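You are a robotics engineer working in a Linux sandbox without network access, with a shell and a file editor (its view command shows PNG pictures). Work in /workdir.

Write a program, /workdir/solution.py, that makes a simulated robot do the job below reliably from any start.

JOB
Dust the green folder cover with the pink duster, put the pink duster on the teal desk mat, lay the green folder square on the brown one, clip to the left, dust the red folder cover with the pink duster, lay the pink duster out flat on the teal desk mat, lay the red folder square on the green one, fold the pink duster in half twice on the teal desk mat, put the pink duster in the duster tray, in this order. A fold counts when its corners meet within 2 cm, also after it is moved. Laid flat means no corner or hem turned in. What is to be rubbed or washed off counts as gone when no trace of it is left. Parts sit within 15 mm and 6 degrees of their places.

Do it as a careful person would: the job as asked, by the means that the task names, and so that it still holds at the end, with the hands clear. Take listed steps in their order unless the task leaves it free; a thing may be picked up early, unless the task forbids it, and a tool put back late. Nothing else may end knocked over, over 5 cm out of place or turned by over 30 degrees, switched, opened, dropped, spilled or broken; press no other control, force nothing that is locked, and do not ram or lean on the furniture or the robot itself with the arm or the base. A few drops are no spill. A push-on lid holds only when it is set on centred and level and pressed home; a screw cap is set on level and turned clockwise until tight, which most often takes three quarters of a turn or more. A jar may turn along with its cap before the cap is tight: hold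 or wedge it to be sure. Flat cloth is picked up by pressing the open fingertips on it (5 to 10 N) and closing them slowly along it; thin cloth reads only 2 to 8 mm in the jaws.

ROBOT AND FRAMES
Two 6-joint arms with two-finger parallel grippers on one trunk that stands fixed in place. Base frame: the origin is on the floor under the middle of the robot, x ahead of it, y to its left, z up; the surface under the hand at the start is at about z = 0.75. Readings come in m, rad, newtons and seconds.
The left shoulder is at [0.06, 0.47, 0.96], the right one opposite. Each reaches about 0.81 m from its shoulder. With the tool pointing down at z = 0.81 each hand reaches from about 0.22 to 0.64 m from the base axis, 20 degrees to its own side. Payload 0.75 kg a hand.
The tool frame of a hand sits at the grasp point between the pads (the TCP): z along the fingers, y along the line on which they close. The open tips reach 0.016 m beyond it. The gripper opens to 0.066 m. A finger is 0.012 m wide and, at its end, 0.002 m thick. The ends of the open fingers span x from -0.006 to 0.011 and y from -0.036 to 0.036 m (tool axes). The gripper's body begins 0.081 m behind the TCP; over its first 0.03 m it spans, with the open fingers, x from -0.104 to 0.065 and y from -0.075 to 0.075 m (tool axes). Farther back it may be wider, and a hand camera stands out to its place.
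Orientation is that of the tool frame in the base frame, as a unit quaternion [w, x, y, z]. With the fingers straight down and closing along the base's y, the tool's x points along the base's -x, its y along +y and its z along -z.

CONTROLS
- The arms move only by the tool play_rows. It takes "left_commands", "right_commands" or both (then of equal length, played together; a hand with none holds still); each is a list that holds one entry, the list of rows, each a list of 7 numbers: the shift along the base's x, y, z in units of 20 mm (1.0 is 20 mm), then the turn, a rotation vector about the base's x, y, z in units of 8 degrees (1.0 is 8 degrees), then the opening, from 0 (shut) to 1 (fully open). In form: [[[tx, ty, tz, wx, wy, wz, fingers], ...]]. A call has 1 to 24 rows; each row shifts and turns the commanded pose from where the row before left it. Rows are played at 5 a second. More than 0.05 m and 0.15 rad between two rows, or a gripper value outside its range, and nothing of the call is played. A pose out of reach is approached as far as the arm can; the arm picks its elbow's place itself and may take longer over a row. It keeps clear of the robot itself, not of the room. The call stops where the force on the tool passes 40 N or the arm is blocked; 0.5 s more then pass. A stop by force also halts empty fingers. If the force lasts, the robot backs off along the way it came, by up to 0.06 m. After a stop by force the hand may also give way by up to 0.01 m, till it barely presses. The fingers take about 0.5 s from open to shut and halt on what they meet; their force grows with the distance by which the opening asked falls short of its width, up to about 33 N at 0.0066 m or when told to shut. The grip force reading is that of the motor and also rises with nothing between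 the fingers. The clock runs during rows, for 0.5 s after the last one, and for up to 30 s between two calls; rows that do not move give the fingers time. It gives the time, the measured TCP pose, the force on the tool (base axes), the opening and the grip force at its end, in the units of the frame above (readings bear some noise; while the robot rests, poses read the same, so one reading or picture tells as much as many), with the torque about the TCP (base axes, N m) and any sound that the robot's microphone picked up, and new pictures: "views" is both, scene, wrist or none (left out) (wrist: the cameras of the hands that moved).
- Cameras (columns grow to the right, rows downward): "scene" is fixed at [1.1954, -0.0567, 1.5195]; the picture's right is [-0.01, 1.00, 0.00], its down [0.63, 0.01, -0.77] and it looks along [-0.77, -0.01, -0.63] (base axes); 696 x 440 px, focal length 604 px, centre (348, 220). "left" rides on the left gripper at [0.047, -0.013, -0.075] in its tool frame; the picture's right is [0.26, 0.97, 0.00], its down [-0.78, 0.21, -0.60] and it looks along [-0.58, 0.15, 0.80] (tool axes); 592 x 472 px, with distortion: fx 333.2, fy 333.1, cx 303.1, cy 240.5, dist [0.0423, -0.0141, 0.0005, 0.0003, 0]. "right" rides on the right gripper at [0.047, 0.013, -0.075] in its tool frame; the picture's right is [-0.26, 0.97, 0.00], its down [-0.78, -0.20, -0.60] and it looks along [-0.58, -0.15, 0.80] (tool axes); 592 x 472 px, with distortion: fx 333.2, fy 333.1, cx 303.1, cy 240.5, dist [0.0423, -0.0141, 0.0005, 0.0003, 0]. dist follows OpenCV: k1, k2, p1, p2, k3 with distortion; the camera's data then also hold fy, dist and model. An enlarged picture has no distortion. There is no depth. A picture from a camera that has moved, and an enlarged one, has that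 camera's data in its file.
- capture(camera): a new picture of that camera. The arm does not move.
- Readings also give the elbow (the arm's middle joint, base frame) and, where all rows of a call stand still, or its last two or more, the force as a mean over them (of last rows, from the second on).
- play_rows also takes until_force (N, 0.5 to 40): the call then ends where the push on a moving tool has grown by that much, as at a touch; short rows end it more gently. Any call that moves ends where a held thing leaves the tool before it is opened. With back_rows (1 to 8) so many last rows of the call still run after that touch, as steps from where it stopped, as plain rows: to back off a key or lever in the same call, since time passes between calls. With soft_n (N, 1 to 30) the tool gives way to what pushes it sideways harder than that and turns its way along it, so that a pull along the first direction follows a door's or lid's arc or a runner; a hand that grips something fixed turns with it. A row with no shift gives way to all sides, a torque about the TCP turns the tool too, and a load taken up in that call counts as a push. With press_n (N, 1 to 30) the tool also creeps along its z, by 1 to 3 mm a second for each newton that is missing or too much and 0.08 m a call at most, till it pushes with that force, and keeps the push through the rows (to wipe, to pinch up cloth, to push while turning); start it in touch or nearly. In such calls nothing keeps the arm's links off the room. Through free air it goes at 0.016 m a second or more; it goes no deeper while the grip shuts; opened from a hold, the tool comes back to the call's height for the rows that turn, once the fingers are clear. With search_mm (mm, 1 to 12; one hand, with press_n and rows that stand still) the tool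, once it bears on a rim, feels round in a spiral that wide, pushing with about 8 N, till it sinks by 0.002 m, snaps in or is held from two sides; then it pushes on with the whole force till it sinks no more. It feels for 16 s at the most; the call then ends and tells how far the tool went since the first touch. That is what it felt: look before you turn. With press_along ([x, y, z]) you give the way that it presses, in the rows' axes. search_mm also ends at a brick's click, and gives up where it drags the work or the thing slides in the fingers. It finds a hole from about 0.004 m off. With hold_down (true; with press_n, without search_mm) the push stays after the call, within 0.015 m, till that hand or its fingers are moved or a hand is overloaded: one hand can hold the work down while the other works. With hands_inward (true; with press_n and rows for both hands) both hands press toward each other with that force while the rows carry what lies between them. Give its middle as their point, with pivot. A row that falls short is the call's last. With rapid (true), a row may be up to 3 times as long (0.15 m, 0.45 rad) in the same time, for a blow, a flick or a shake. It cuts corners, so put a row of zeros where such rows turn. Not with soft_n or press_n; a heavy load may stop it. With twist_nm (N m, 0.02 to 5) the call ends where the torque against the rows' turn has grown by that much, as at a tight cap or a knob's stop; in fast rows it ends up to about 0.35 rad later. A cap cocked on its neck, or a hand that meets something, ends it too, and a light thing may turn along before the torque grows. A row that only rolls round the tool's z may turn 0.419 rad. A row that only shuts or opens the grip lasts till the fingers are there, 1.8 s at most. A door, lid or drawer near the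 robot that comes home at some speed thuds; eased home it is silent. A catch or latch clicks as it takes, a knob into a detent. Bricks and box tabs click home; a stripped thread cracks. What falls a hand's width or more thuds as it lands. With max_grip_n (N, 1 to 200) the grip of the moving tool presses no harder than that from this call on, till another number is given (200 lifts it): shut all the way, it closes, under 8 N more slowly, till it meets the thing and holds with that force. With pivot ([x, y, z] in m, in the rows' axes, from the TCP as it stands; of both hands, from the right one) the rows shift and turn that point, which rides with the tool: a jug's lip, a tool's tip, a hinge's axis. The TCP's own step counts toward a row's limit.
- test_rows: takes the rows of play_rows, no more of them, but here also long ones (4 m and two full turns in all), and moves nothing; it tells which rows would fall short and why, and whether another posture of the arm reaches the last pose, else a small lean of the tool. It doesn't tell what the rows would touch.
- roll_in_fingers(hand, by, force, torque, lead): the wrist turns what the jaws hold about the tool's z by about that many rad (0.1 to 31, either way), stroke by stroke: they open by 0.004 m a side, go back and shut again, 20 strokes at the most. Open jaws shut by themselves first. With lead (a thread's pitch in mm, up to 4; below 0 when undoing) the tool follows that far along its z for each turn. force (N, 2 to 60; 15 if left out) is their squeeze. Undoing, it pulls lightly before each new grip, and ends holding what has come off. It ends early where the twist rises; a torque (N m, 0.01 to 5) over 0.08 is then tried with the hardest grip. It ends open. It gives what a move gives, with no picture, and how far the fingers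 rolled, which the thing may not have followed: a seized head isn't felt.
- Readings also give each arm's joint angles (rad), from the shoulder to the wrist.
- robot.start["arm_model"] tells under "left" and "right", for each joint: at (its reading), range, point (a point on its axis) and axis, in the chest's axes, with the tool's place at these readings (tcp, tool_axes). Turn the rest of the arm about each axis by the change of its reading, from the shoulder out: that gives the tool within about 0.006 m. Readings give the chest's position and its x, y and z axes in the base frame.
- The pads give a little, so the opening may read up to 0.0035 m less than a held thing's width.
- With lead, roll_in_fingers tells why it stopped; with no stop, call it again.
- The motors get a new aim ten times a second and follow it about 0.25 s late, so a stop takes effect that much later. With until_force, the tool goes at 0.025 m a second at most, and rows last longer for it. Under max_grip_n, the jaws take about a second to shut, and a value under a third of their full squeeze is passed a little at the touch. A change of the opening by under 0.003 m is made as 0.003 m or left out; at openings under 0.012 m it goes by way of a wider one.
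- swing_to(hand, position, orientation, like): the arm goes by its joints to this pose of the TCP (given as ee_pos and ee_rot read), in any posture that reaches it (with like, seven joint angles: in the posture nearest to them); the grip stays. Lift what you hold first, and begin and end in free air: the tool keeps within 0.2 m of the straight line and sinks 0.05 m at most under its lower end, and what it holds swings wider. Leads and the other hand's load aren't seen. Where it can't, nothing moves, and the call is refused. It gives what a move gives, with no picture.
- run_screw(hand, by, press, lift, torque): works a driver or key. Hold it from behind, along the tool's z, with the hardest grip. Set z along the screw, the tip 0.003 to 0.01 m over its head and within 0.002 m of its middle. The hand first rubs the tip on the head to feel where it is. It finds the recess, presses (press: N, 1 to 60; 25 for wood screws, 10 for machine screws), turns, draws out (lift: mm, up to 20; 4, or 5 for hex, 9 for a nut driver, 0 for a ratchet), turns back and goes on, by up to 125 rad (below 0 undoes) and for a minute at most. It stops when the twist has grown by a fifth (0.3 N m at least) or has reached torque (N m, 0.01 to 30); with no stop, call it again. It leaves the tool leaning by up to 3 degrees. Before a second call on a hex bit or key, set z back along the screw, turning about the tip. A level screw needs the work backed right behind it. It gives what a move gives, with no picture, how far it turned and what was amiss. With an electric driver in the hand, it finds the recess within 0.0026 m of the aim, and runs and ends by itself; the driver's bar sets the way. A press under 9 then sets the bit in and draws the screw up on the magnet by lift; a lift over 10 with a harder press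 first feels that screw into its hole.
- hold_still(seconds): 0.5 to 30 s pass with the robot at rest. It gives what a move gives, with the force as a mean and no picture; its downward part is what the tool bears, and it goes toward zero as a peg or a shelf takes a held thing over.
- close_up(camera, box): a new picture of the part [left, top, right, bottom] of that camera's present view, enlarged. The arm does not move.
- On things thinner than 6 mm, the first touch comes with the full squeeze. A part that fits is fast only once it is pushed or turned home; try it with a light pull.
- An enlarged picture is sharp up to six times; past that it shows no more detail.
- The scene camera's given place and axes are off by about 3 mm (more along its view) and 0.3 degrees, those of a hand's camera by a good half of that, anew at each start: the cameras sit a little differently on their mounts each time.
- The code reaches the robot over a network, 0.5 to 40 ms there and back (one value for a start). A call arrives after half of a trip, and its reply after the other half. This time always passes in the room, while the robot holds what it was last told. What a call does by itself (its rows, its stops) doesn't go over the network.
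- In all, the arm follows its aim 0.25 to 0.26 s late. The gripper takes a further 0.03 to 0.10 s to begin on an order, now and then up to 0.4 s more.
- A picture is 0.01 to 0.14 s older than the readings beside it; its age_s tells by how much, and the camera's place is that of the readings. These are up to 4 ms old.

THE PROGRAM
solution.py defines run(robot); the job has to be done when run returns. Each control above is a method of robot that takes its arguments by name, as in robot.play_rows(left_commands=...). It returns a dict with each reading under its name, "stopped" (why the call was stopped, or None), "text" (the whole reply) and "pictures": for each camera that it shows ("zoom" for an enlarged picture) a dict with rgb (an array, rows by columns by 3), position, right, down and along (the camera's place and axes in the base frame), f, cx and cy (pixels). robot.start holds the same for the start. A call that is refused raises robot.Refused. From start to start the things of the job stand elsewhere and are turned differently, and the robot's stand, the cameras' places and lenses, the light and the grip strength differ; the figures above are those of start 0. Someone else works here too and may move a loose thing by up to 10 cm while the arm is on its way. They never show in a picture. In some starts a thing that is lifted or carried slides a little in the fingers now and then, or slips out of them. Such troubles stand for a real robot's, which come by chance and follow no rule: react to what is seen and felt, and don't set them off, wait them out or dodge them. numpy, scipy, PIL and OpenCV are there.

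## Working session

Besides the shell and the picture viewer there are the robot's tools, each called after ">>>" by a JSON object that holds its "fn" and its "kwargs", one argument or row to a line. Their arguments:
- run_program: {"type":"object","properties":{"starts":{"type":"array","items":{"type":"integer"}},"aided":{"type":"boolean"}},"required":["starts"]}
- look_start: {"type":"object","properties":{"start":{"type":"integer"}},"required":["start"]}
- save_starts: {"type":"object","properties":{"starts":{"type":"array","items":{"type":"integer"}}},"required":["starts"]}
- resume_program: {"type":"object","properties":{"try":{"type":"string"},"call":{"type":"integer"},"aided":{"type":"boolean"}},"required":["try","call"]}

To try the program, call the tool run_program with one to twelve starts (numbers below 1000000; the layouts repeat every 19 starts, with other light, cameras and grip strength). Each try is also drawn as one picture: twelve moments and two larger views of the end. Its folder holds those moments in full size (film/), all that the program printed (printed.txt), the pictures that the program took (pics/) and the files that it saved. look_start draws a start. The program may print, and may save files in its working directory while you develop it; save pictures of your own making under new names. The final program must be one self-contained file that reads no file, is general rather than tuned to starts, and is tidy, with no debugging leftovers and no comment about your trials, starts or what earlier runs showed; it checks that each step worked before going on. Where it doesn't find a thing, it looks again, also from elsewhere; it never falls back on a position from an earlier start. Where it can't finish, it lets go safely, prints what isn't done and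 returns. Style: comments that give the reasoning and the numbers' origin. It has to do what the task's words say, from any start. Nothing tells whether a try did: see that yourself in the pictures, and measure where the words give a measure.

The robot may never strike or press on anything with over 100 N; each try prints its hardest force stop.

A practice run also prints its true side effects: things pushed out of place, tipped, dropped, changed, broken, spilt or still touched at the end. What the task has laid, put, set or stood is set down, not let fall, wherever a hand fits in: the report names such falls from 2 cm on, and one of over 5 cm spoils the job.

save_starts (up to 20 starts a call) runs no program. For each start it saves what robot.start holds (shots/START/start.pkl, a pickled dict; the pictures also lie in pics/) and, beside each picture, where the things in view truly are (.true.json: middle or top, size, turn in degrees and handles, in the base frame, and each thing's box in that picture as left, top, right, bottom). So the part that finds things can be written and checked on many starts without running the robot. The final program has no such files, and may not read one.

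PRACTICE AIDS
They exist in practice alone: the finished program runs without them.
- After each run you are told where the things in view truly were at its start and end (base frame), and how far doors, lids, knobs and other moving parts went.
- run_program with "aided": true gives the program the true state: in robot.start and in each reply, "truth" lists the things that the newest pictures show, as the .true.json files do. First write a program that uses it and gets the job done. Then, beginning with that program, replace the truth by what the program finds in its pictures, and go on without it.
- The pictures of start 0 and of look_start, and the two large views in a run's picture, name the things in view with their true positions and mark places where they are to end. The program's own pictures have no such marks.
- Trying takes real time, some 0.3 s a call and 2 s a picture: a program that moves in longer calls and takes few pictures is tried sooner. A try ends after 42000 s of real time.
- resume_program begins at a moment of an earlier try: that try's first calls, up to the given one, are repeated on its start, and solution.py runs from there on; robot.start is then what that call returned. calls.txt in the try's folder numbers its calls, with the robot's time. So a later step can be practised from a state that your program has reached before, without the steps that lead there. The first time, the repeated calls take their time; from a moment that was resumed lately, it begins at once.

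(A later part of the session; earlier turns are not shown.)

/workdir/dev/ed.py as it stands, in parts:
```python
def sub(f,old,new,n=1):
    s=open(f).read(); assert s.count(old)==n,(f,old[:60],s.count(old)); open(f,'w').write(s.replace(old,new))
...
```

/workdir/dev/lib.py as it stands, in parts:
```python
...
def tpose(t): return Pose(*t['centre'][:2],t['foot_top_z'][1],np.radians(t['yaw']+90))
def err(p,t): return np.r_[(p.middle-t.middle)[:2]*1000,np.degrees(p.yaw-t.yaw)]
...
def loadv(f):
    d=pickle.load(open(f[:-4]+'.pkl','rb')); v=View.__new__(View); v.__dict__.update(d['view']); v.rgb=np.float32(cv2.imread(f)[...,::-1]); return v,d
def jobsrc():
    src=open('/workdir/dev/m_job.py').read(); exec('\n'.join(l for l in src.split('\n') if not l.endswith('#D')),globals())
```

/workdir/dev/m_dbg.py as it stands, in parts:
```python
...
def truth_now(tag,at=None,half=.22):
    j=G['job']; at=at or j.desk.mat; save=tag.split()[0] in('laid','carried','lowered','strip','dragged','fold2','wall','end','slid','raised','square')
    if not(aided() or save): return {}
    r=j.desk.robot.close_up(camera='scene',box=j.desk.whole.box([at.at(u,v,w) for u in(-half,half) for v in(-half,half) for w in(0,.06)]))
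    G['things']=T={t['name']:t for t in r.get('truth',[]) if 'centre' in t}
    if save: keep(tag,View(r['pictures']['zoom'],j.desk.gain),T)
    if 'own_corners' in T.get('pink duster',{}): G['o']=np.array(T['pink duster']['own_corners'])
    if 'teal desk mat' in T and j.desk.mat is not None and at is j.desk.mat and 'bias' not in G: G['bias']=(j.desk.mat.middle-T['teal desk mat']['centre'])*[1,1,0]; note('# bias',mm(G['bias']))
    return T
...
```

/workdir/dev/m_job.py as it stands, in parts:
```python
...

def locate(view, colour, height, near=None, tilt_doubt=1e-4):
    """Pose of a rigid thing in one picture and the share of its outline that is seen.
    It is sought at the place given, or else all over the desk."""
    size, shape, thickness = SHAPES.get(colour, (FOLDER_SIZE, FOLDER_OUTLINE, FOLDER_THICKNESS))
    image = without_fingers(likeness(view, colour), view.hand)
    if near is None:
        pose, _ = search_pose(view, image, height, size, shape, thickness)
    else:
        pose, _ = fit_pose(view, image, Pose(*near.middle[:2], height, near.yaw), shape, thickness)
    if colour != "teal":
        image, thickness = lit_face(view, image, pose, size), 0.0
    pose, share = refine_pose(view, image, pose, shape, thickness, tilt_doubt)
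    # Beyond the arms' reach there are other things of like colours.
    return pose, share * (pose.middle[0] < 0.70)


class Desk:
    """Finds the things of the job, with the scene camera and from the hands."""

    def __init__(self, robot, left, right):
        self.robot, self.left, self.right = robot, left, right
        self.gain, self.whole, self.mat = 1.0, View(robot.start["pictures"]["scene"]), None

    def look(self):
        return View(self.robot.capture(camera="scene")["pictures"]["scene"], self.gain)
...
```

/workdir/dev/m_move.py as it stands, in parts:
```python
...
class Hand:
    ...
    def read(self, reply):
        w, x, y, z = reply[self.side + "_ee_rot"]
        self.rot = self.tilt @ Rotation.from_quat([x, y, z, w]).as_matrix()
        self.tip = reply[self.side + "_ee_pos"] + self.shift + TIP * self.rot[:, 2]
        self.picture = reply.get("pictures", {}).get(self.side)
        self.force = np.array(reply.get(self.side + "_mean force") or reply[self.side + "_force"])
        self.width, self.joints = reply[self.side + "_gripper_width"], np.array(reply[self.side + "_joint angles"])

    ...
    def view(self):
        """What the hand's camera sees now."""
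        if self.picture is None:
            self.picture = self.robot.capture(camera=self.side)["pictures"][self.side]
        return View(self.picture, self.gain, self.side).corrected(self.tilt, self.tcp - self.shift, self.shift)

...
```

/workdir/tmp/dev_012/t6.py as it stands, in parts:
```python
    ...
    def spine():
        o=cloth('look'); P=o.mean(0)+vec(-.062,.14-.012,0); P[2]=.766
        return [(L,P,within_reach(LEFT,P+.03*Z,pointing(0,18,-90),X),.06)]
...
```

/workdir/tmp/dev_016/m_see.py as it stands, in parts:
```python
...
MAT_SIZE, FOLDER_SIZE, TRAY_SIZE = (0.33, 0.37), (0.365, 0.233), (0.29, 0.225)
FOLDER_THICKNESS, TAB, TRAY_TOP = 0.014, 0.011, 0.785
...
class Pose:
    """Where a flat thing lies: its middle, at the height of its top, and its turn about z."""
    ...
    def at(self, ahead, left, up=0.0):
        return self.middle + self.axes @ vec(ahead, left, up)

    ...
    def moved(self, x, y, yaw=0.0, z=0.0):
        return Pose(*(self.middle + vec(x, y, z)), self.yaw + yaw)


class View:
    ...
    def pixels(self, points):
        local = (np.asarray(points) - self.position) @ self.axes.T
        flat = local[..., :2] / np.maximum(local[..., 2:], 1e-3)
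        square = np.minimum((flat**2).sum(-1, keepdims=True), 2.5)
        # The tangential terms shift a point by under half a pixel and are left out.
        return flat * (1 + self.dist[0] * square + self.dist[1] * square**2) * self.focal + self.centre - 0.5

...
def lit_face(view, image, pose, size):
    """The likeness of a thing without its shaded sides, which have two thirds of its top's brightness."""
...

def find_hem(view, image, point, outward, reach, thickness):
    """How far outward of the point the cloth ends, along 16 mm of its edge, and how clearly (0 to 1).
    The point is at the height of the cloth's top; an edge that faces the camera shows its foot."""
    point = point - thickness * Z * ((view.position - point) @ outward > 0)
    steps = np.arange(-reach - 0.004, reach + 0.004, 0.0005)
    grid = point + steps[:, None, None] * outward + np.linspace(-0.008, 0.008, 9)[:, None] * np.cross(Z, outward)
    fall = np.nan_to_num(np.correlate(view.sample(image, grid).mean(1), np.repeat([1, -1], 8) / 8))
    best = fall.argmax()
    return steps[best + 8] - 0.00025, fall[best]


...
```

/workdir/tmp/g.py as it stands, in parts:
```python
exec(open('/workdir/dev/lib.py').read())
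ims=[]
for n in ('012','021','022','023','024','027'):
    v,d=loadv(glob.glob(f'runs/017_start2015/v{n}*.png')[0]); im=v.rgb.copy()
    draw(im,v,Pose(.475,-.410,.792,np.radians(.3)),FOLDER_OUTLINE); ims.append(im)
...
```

View /workdir/tmp/a.png

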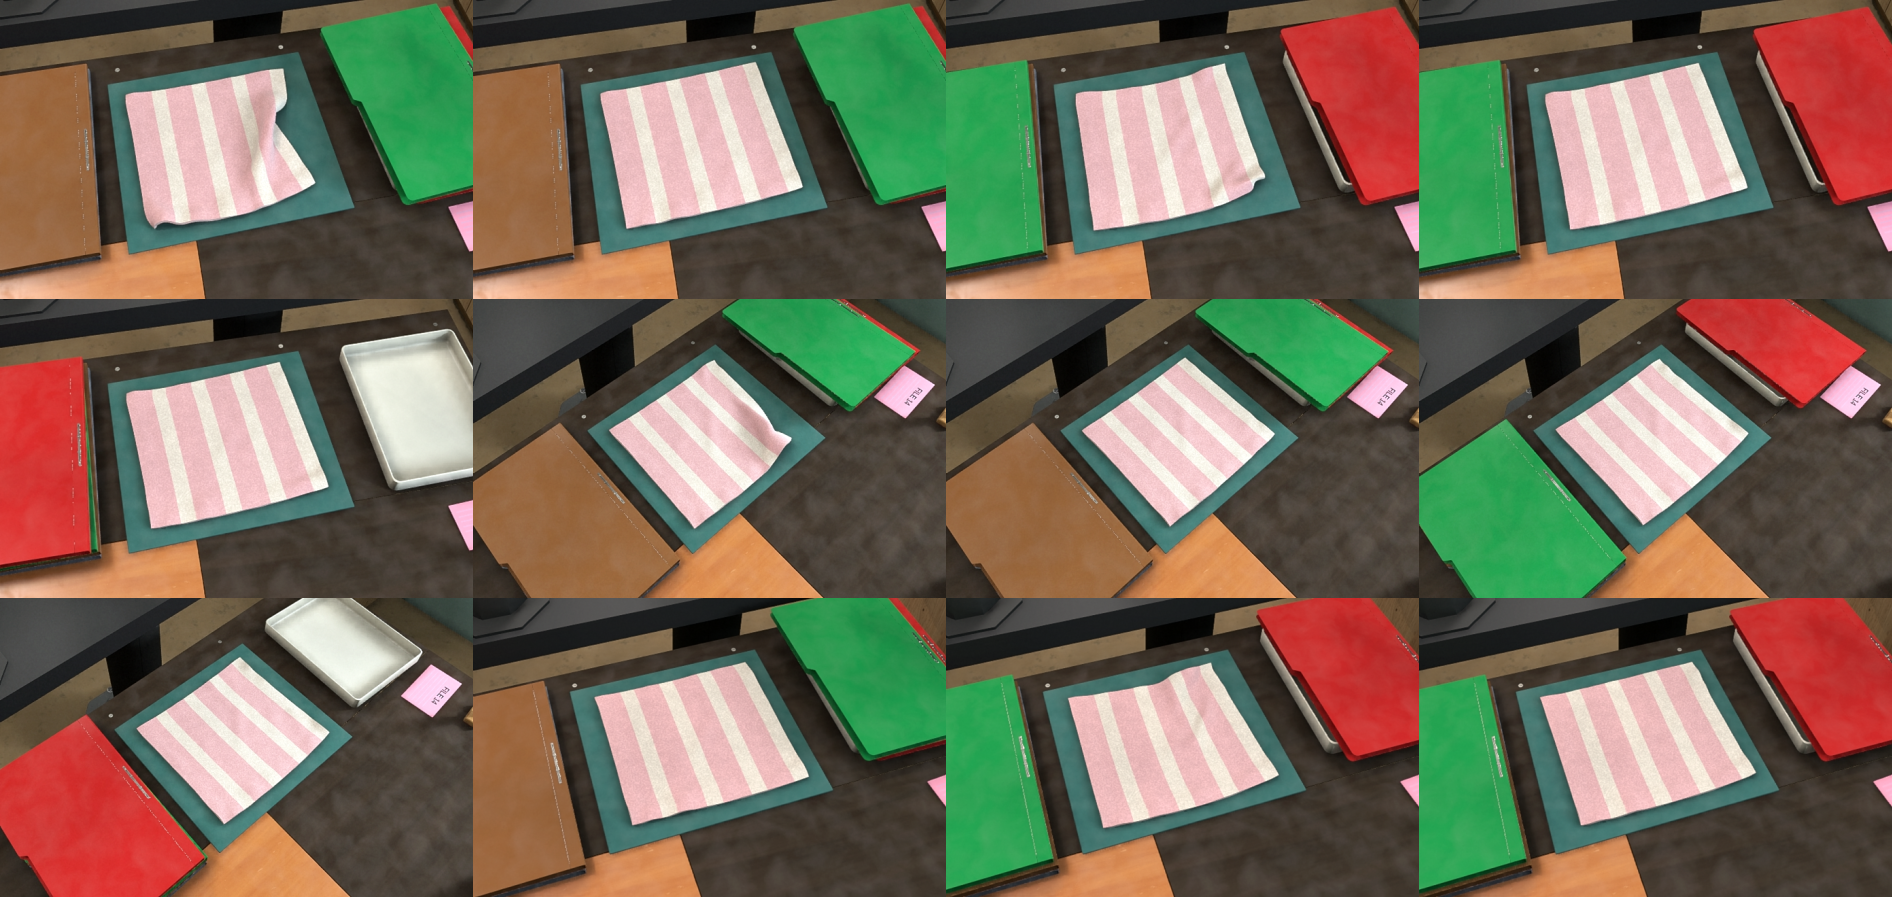

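```bash
cd /workdir; mkdir -p tmp/dev_017; cp dev/m_*.py tmp/dev_017/; cat dev/ed.py
python - <<'E'
exec(open('dev/ed.py').read())
sub(S,'''def find_hem(view''','''def spine_zone(view, pose):
    """The pixels around a folder's spine."""
    corners = [pose.at(u * FOLDER_SIZE[0] / 2, FOLDER_SIZE[1] / 2 + v, -w) for u in (-1, 1) for v in (-0.012, 0.03) for w in (0, FOLDER_THICKNESS)]
    hull = cv2.convexHull(np.clip(view.pixels(corners), -1e4, 1e4).astype(np.int32))
    return cv2.fillConvexPoly(np.zeros(view.rgb.shape[:2], np.uint8), hull, 1) > 0


def find_hem(view''')
sub(J,'''    if colour != "teal":
        image, thickness = lit_face(view, image, pose, size), 0.0
''','''    if colour == "pale":
        image, thickness = lit_face(view, image, pose, size), 0.0
    elif colour != "teal":
        # A folder shows the edge of its top, except at the spine, which is coloured down to its foot.
        image, thickness = np.where(spine_zone(view, pose), image, lit_face(view, image, pose, size)), thickness * (shape[1][:, 1:2] > 0.9)
''')
E
cat > tmp/tloc.py <<'E'
exec(open('/workdir/dev/lib.py').read()); jobsrc()
new=locate
src=open('/workdir/tmp/dev_017/m_job.py').read(); exec(src[src.index('def locate('):src.index('class Desk')]); old=locate
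from multiprocessing import Pool
def one(f):
    v,d=loadv(f); out=[]; T=d['truth']; az=np.degrees(np.arctan2(-v.axes[2][1],-v.axes[2][0]))
    bias=(d['mat']['middle']-T['teal desk mat']['centre'])[:2]*1000 if 0 else 0
    for c in('green','red','brown'):
        t=T.get(c+' folder')
        if not t or t['tilt']>1: continue
        p=tpose(t)
        uv=v.pixels(p.middle)
        if not(150<uv[0]<550 and 80<uv[1]<360): continue
        g=p.moved(.004,-.004,.01); a,sa=old(v,c,p.middle[2],g); b,sb=new(v,c,p.middle[2],g)
        out.append((f[5:30],c,az,err(a,p),sa,err(b,p),sb))
    return out
fs=[f for f in sorted(glob.glob('runs/01[56]*/v*_scene.png')) if any(k in f for k in('square','carried','slid'))]
R=sum(Pool(12).map(one,fs),[]); pickle.dump(R,open('tmp/R.pkl','wb'))
for lo,hi in((.7,1.1),(.33,.7),(0.2,.33)):
    for k,n in((3,'old'),(5,'new')):
        e=np.array([r[k] for r in R if lo<r[k+1]<=hi]); print(lo,n,len(e),'rms',np.sqrt((e**2).mean(0)),'max',np.abs(e).max(0))
for r in R:
    if r[6]>.33 and (np.abs(r[5]-r[3])[:2].max()>3 or np.hypot(*r[5][:2])>9): print(r[0],r[1],round(r[2]),r[3],round(r[4],2),r[5],round(r[6],2))
for n,c,p in(('012','green',Pose(.475,-.41,.792,0)),('021','green',Pose(.475,-.41,.792,0)),('023','green',Pose(.475,-.41,.792,0)),('009','brown',Pose(.479,-.431,.778,0)),('027','red',Pose(.475,-.41,.806,0))):
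    v,d=loadv(glob.glob(f'runs/017_start2015/v{n}*.png')[0])
    print(n,c,*[(q.middle[:2]*1000,round(s,2)) for q,s in(old(v,c,p.middle[2],p),new(v,c,p.middle[2],p))])
E
python tmp/tloc.py
```

```text
def sub(f,old,new,n=1):
    s=open(f).read(); assert s.count(old)==n,(f,old[:60],s.count(old)); open(f,'w').write(s.replace(old,new))
def between(f,a,b,new):
    s=open(f).read(); i=s.index(a); j=s.index(b,i) if b else len(s); open(f,'w').write(s[:i]+new+s[j:])
M,J,S,D='dev/m_move.py','dev/m_job.py','dev/m_see.py','dev/m_dbg.py'/workdir/tmp/tloc.py:21: RuntimeWarning: Mean of empty slice.
  e=np.array([r[k] for r in R if lo<r[k+1]<=hi]); print(lo,n,len(e),'rms',np.sqrt((e**2).mean(0)),'max',np.abs(e).max(0))
numpy/_core/_methods.py:144: RuntimeWarning: invalid value encountered in scalar divide
  ret = ret.dtype.type(ret / rcount)
Traceback (most recent call last):
  File "/workdir/tmp/tloc.py", line 21, in <module>
    e=np.array([r[k] for r in R if lo<r[k+1]<=hi]); print(lo,n,len(e),'rms',np.sqrt((e**2).mean(0)),'max',np.abs(e).max(0))
                                                                                                          ~~~~~~~~~~~~~^^^
ValueError: zero-size array to reduction operation maximum which has no identity
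```

```bash
cd /workdir; ls runs/015*/v*_scene.png runs/016*/v*_scene.png | sed 's/.*v[0-9]*_//' | sort | uniq -c; sed -i "s/fs=\[f for f in .*/fs=[f for f in sorted(glob.glob('runs\/01[56]*\/v*_scene.png')) if not any(k in f for k in('cover','laid','strip','dragged','fold2'))]/; s/print(lo,n,len(e),'rms'/len(e) and print(lo,n,len(e),'rms'/" tmp/tloc.py; python tmp/tloc.py
```

```text
    105 cover_scene.png
012 green (array([ 475.1, -410.1]), np.float64(0.88)) (array([ 475.1, -420.1]), np.float64(0.96))
021 green (array([ 476.3, -388.8]), np.float64(0.67)) (array([ 476.3, -400.2]), np.float64(0.72))
023 green (array([ 475.6, -401. ]), np.float64(0.52)) (array([ 475.5, -422. ]), np.float64(0.53))
009 brown (array([ 478.9, -409.6]), np.float64(0.68)) (array([ 478.9, -420.8]), np.float64(0.7))
027 red (array([ 467.6, -385.5]), np.float64(0.92)) (array([ 467.7, -395.5]), np.float64(0.96))ls: cannot access 'runs/015*/v*_scene.png': No such file or directory
```

```bash
cd /workdir && ls && ls dev && wc -l dev/m_*.py
```

```text
__pycache__
dev
pics
runs
shots
solution.py
start0
tmp
base0.py
build.sh
build2.sh
cal1.py
cov.py
dustmap.py
ed.py
fake.py
fitk.py
foldsum.py
kin.py
lib.py
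m_dbg.py
m_job.py
m_kin.py
m_move.py
m_see.py
rel.py
rel2.py
sheet.py
t1.py
t2.py
t3.py
t4.py
t5.py
t6.py
t7.py
t8.py
t9.py
t_base.py
tv1.py
x1.py
x2.py
x3.py
x4.py
xf.py
   65 dev/m_dbg.py
  872 dev/m_job.py
   76 dev/m_kin.py
  182 dev/m_move.py
  303 dev/m_see.py
 1498 total
```

```bash
cd /workdir && cat dev/m_kin.py dev/m_move.py
```

```text
import copy
import re

import numpy as np
import cv2
from scipy import ndimage, optimize
from scipy.spatial.transform import Rotation

LEFT, RIGHT = "left", "right"
X, Y, Z = np.eye(3)
TIP = 0.016             # the fingertips lie this far beyond the TCP
JAW = 0.066             # full opening

# Link lengths and joint ranges as given in robot.start["arm_model"].
SHOULDER = {LEFT: np.array([0.06, 0.47, 0.96]), RIGHT: np.array([0.06, -0.47, 0.96])}
UPPER_ARM, FOREARM, HAND = 0.3059, 0.3000, 0.1997
UPPER_ARM_AT_ZERO = 1.3747          # elevation of the upper arm when its joint reads zero
JOINT_LOW = np.array([-3.05, -1.81, 0.035, -3.05, -1.83, -3.05])
JOINT_HIGH = np.array([3.05, 1.22, 3.10, 3.05, 2.19, 3.05])
LINK_TO_TOOL = np.array([[0.0, 0, 1], [0, 1, 0], [-1, 0, 0]])
WRIST_REACH = 0.590                 # short of the stretched arm (0.606), where it cannot be steered
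DOWN = np.diag([-1.0, 1.0, -1.0])   # fingers down, closing along y


def vec(*values):
    return np.array(values, float)


def unit(v):
    return np.asarray(v, float) / np.linalg.norm(v)


def turn(axis, angle):
    return Rotation.from_rotvec(np.asarray(axis, float) * angle).as_matrix()


def turn_between(a, b):
    """Rotation vector, in base axes, that takes orientation a to b."""
    return Rotation.from_matrix(b @ a.T).as_rotvec()


def spare_reach(to_wrist):
    """How much farther from the shoulder the wrist could go before the arm is stretched or the
    upper arm comes down to its stop; near there it sinks by 1 rad for each 0.14 m."""
    distance = np.linalg.norm(to_wrist, axis=-1)
    elevation = np.arcsin(to_wrist[..., 2] / distance) + np.arccos(np.minimum(distance / (UPPER_ARM + FOREARM), 1))
    return np.minimum(WRIST_REACH - distance, 0.14 * (elevation - 0.20))


def forward(side, q):
    """TCP, tool axes and Jacobian for joint angles in the right arm's sense."""
    yaw = turn(Z, q[0])
    upper = yaw @ turn(Y, q[1] - UPPER_ARM_AT_ZERO)
    fore = yaw @ turn(Y, q[1] + q[2] - np.pi / 2)
    link = fore @ turn(X, q[3]) @ turn(Y, q[4])
    shoulder = SHOULDER[side]
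    elbow = shoulder + UPPER_ARM * upper[:, 0]
    wrist = elbow + FOREARM * fore[:, 0]
    tcp = wrist + HAND * link[:, 0]
    axes = [Z, yaw[:, 1], yaw[:, 1], fore[:, 0], link[:, 1], link[:, 0]]
    points = [shoulder, shoulder, elbow, wrist, wrist, wrist]
    jacobian = np.array([np.r_[np.cross(a, tcp - p), a] for a, p in zip(axes, points)]).T
    return tcp, link @ turn(X, q[5]) @ LINK_TO_TOOL, jacobian


def inverse(side, tcp, rot):
    """Joint angles with the elbow up and the wrist bent downward."""
    to_wrist = tcp - HAND * rot[:, 2] - SHOULDER[side]
    length = min(np.linalg.norm(to_wrist), UPPER_ARM + FOREARM - 1e-6)
    slope = np.arctan2(to_wrist[2], np.hypot(*to_wrist[:2]))
    upper = slope + np.arccos((UPPER_ARM**2 + length**2 - FOREARM**2) / (2 * UPPER_ARM * length))
    fore = slope - np.arccos((FOREARM**2 + length**2 - UPPER_ARM**2) / (2 * FOREARM * length))
    yaw = np.arctan2(to_wrist[1], to_wrist[0])
    wrist = (turn(Z, yaw) @ turn(Y, -fore)).T @ rot @ LINK_TO_TOOL.T
    pitch = UPPER_ARM_AT_ZERO - upper
    return np.r_[yaw, pitch, np.pi / 2 - pitch - fore, Rotation.from_matrix(wrist).as_euler("XYX")]


# ----------------------------------------------------------------------------- moving

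ROW_SHIFT, ROW_TURN = 0.020, np.radians(8)      # units of a row
MAX_SHIFT, MAX_TURN = 0.045, 0.14               # per row, just under the robot's limits
ROWS_PER_CALL = 24
EMPTY = 0.0007                                  # shut jaws read up to 0.3 mm when empty, 1.2 mm or more on cloth


class Failed(Exception):
    """A step did not come out as it should."""


class Slipped(Failed):
    pass


class Blocked(Failed):
    pass


def pointing(yaw=0.0, lean=0.0, toward=0.0):
    """Fingers down, closing along y turned by yaw, the tips leaning toward an azimuth (degrees)."""
    azimuth = np.radians(toward)
    axis = vec(np.sin(azimuth), -np.cos(azimuth), 0)
    return turn(axis, np.radians(lean)) @ turn(Z, np.radians(yaw)) @ DOWN


class Path:
    """Poses of the point between the fingertips, one for each row."""

    def __init__(self, hand):
        self.hand, self.side = hand, hand.side
        self.tip, self.rot, self.grip = hand.aim, hand.aim_rot, hand.grip
        self.poses = []

    def to(self, tip=None, rot=None, grip=None, step=MAX_SHIFT, rows=1):
        tip = self.tip if tip is None else np.array(tip, float)
        rot = self.hand.within_reach(tip, self.rot if rot is None else rot)
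        grip = self.grip if grip is None else grip
        shift, rotation = tip - self.tip, turn_between(self.rot, rot)
        rows = int(np.ceil(max(rows, np.linalg.norm(shift) / step, np.linalg.norm(rotation) / 0.11) - 1e-6))
        for share in np.arange(1, rows + 1) / rows:
            place = self.tip + share * shift
            self.poses.append((place, self.hand.within_reach(place, turn(rotation, share) @ self.rot),
                               self.grip + share * (grip - self.grip)))
        self.tip, self.rot, self.grip = tip, rot, grip
        return self

    def by(self, shift, **how):
        return self.to(self.tip + shift, **how)


class Hand:
    """One arm: where it is, and its aim, which the soft joints follow only roughly.
    Both are true poses, that is the readings corrected by the hand's tilt and shift."""

    def __init__(self, robot, side):
        self.robot, self.side = robot, side
        self.tilt, self.shift, self.gain = np.eye(3), np.zeros(3), 1.0
        self.calibrated = self.holding = False
        outward = 1 if side == LEFT else -1
        self.park, self.park_rot, self.park_joints = vec(0.16, 0.22 * outward, 1.02), pointing(-70 * outward), None
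        self.read(robot.start)
        self.aim, self.aim_rot, self.grip = self.tip, self.rot, min(self.width, JAW)

    def read(self, reply):
        w, x, y, z = reply[self.side + "_ee_rot"]
        self.rot = self.tilt @ Rotation.from_quat([x, y, z, w]).as_matrix()
        self.tip = reply[self.side + "_ee_pos"] + self.shift + TIP * self.rot[:, 2]
        self.picture = reply.get("pictures", {}).get(self.side)
        self.force = np.array(reply.get(self.side + "_mean force") or reply[self.side + "_force"])
        self.width, self.joints = reply[self.side + "_gripper_width"], np.array(reply[self.side + "_joint angles"])

    @property
    def tcp(self):
        return self.tip - TIP * self.rot[:, 2]

    def view(self):
        """What the hand's camera sees now."""
        if self.picture is None:
            self.picture = self.robot.capture(camera=self.side)["pictures"][self.side]
        return View(self.picture, self.gain, self.side).corrected(self.tilt, self.tcp - self.shift, self.shift)

    def correct(self, rotation, shift):
        """Take note that the hand truly stands turned about its TCP and shifted by this much more."""
        self.tip = self.tip + shift + TIP * (rotation @ self.rot - self.rot)[:, 2]
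        self.aim = self.aim + shift + TIP * (rotation @ self.aim_rot - self.aim_rot)[:, 2]
        self.rot, self.aim_rot = rotation @ self.rot, rotation @ self.aim_rot
        self.tilt, self.shift = rotation @ self.tilt, self.shift + shift

    def within_reach(self, tip, rot, axis=None, margin=0.0):
        """The orientation, leant outward (about axis, if given) no more than reaching the tip needs."""
        to_tip = tip - self.shift - SHOULDER[self.side]
        best = np.cross(rot[:, 2], to_tip)
        axis = unit(best) if axis is None else unit(axis) * np.sign(axis @ best)
        leant = Rotation.from_rotvec(np.outer(np.radians(np.arange(0, 75, 0.5)), axis)).as_matrix() @ rot
        spare = spare_reach(to_tip - TIP * leant[:, :, 2] - HAND * leant[:, :, 2] @ self.tilt)
        good = np.flatnonzero(spare >= margin)
        return leant[good[0] if len(good) else spare.argmax()]

    def path(self):
        return Path(self)

    def rows(self, poses):
        rows, tcp, rot = [], self.aim - TIP * self.aim_rot[:, 2], self.aim_rot
        for tip, next_rot, grip in poses:
            shift, rotation = tip - TIP * next_rot[:, 2] - tcp, turn_between(rot, next_rot)
            shift *= min(1, 0.0499 / max(np.linalg.norm(shift), 1e-9))
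            rotation *= min(1, 0.149 / max(np.linalg.norm(rotation), 1e-9))
            rows.append([*(shift / ROW_SHIFT).tolist(), *(rotation @ self.tilt / ROW_TURN).tolist(), float(np.clip(grip / JAW, 0, 1))])
            tcp, rot = tcp + shift, turn(rotation, 1) @ rot
        return rows, tcp + TIP * rot[:, 2], rot

    def settle(self):
        """At the parking place: after a stop the aim is only roughly known, and the wrist may have
        flipped over. A swing by the joints to the same pose puts both right."""
        if self.park_joints is None:
            self.park_joints = self.joints
        if np.linalg.norm(self.tip - self.park) > 0.011 or np.abs(self.joints - self.park_joints).max() > 0.4:
            x, y, z, w = Rotation.from_matrix(self.tilt.T @ self.park_rot).as_quat().tolist()
            position = self.park - TIP * self.park_rot[:, 2] - self.shift
            reply = self.robot.swing_to(hand=self.side, position=position.tolist(), orientation=[w, x, y, z], like=self.park_joints.tolist())
            self.read(reply)
            self.aim, self.aim_rot = self.park, self.park_rot
            trace(self, reply, {}) #D


def play(*paths, **options):
    """Follow the paths of one or both hands together. Goes on past a row that falls short of reach and
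    past a shift of the load in the jaws; raises Slipped at a lost load and Blocked at any other stop."""
    length = max(len(path.poses) for path in paths)
    for path in paths:
        path.poses += [(path.tip, path.rot, path.grip)] * (length - len(path.poses))
    done = 0
    while done < length:
        count = min(ROWS_PER_CALL, length - done)
        commands = {path.side + "_commands": [path.hand.rows(path.poses[done:done + count])[0]] for path in paths}
        # Pictures are wanted only at the end.
        wanted = {name: value for name, value in options.items() if name != "views" or done + count == length}
        reply = paths[0].hand.robot.play_rows(**commands, **wanted)
        stop = reply["stopped"] or ""
        short = dict(re.findall(r"(left|right) hand out of reach.*?row (\d+)", reply["text"]))
        count = min(count, max(map(int, [*short.values(), *re.findall(r"row (\d+)", stop)[:1]]), default=count)) or 1
        for path in paths:
            hand = path.hand
            hand.read(reply)
            aim = hand.rows(path.poses[done:done + count])[1:]
            hand.aim, hand.aim_rot = (hand.tip, hand.rot) if stop or hand.side in short else aim
            hand.grip = path.poses[done + count - 1][2]
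            trace(hand, reply, options) #D
        done += count
        if any(path.hand.holding and path.hand.width < EMPTY for path in paths):
            raise Slipped("what was held slipped out of the fingers")
        if stop and "left the tool" not in stop:
            raise Blocked(stop)


def in_step(*moves, step=MAX_SHIFT, rows=1):
    """Extend several paths, each given as (path, tip, rot), so that they arrive together."""
    for path, tip, rot in moves:
        rot = path.hand.within_reach(tip, path.rot if rot is None else rot)
        rows = max(rows, np.linalg.norm(tip - path.tip) / step, np.linalg.norm(turn_between(path.rot, rot)) / 0.11)
    for path, tip, rot in moves:
        path.to(tip, rot, rows=rows)


def steer(*goals, step=0.012, **options):
    """Move hands to goals, each (hand, tip, rot), aiming beyond them by as much as they now lag."""
    moves = [(hand.path(), tip + np.clip(hand.aim - hand.tip, -0.025, 0.025), hand.aim_rot @ hand.rot.T @ rot)
             for hand, tip, rot in goals]
    in_step(*moves, step=step)
    play(*[path for path, _, _ in moves], **options)


def travel(ends, offsets, step=0.025, **options):
    """Move hands together along the same offsets from their ends, each (hand, tip, rot)."""
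    paths = [hand.path() for hand, _, _ in ends]
    for offset in offsets:
        in_step(*[(path, tip + offset, rot) for path, (_, tip, rot) in zip(paths, ends)], step=step)
    play(*paths, **options)
```

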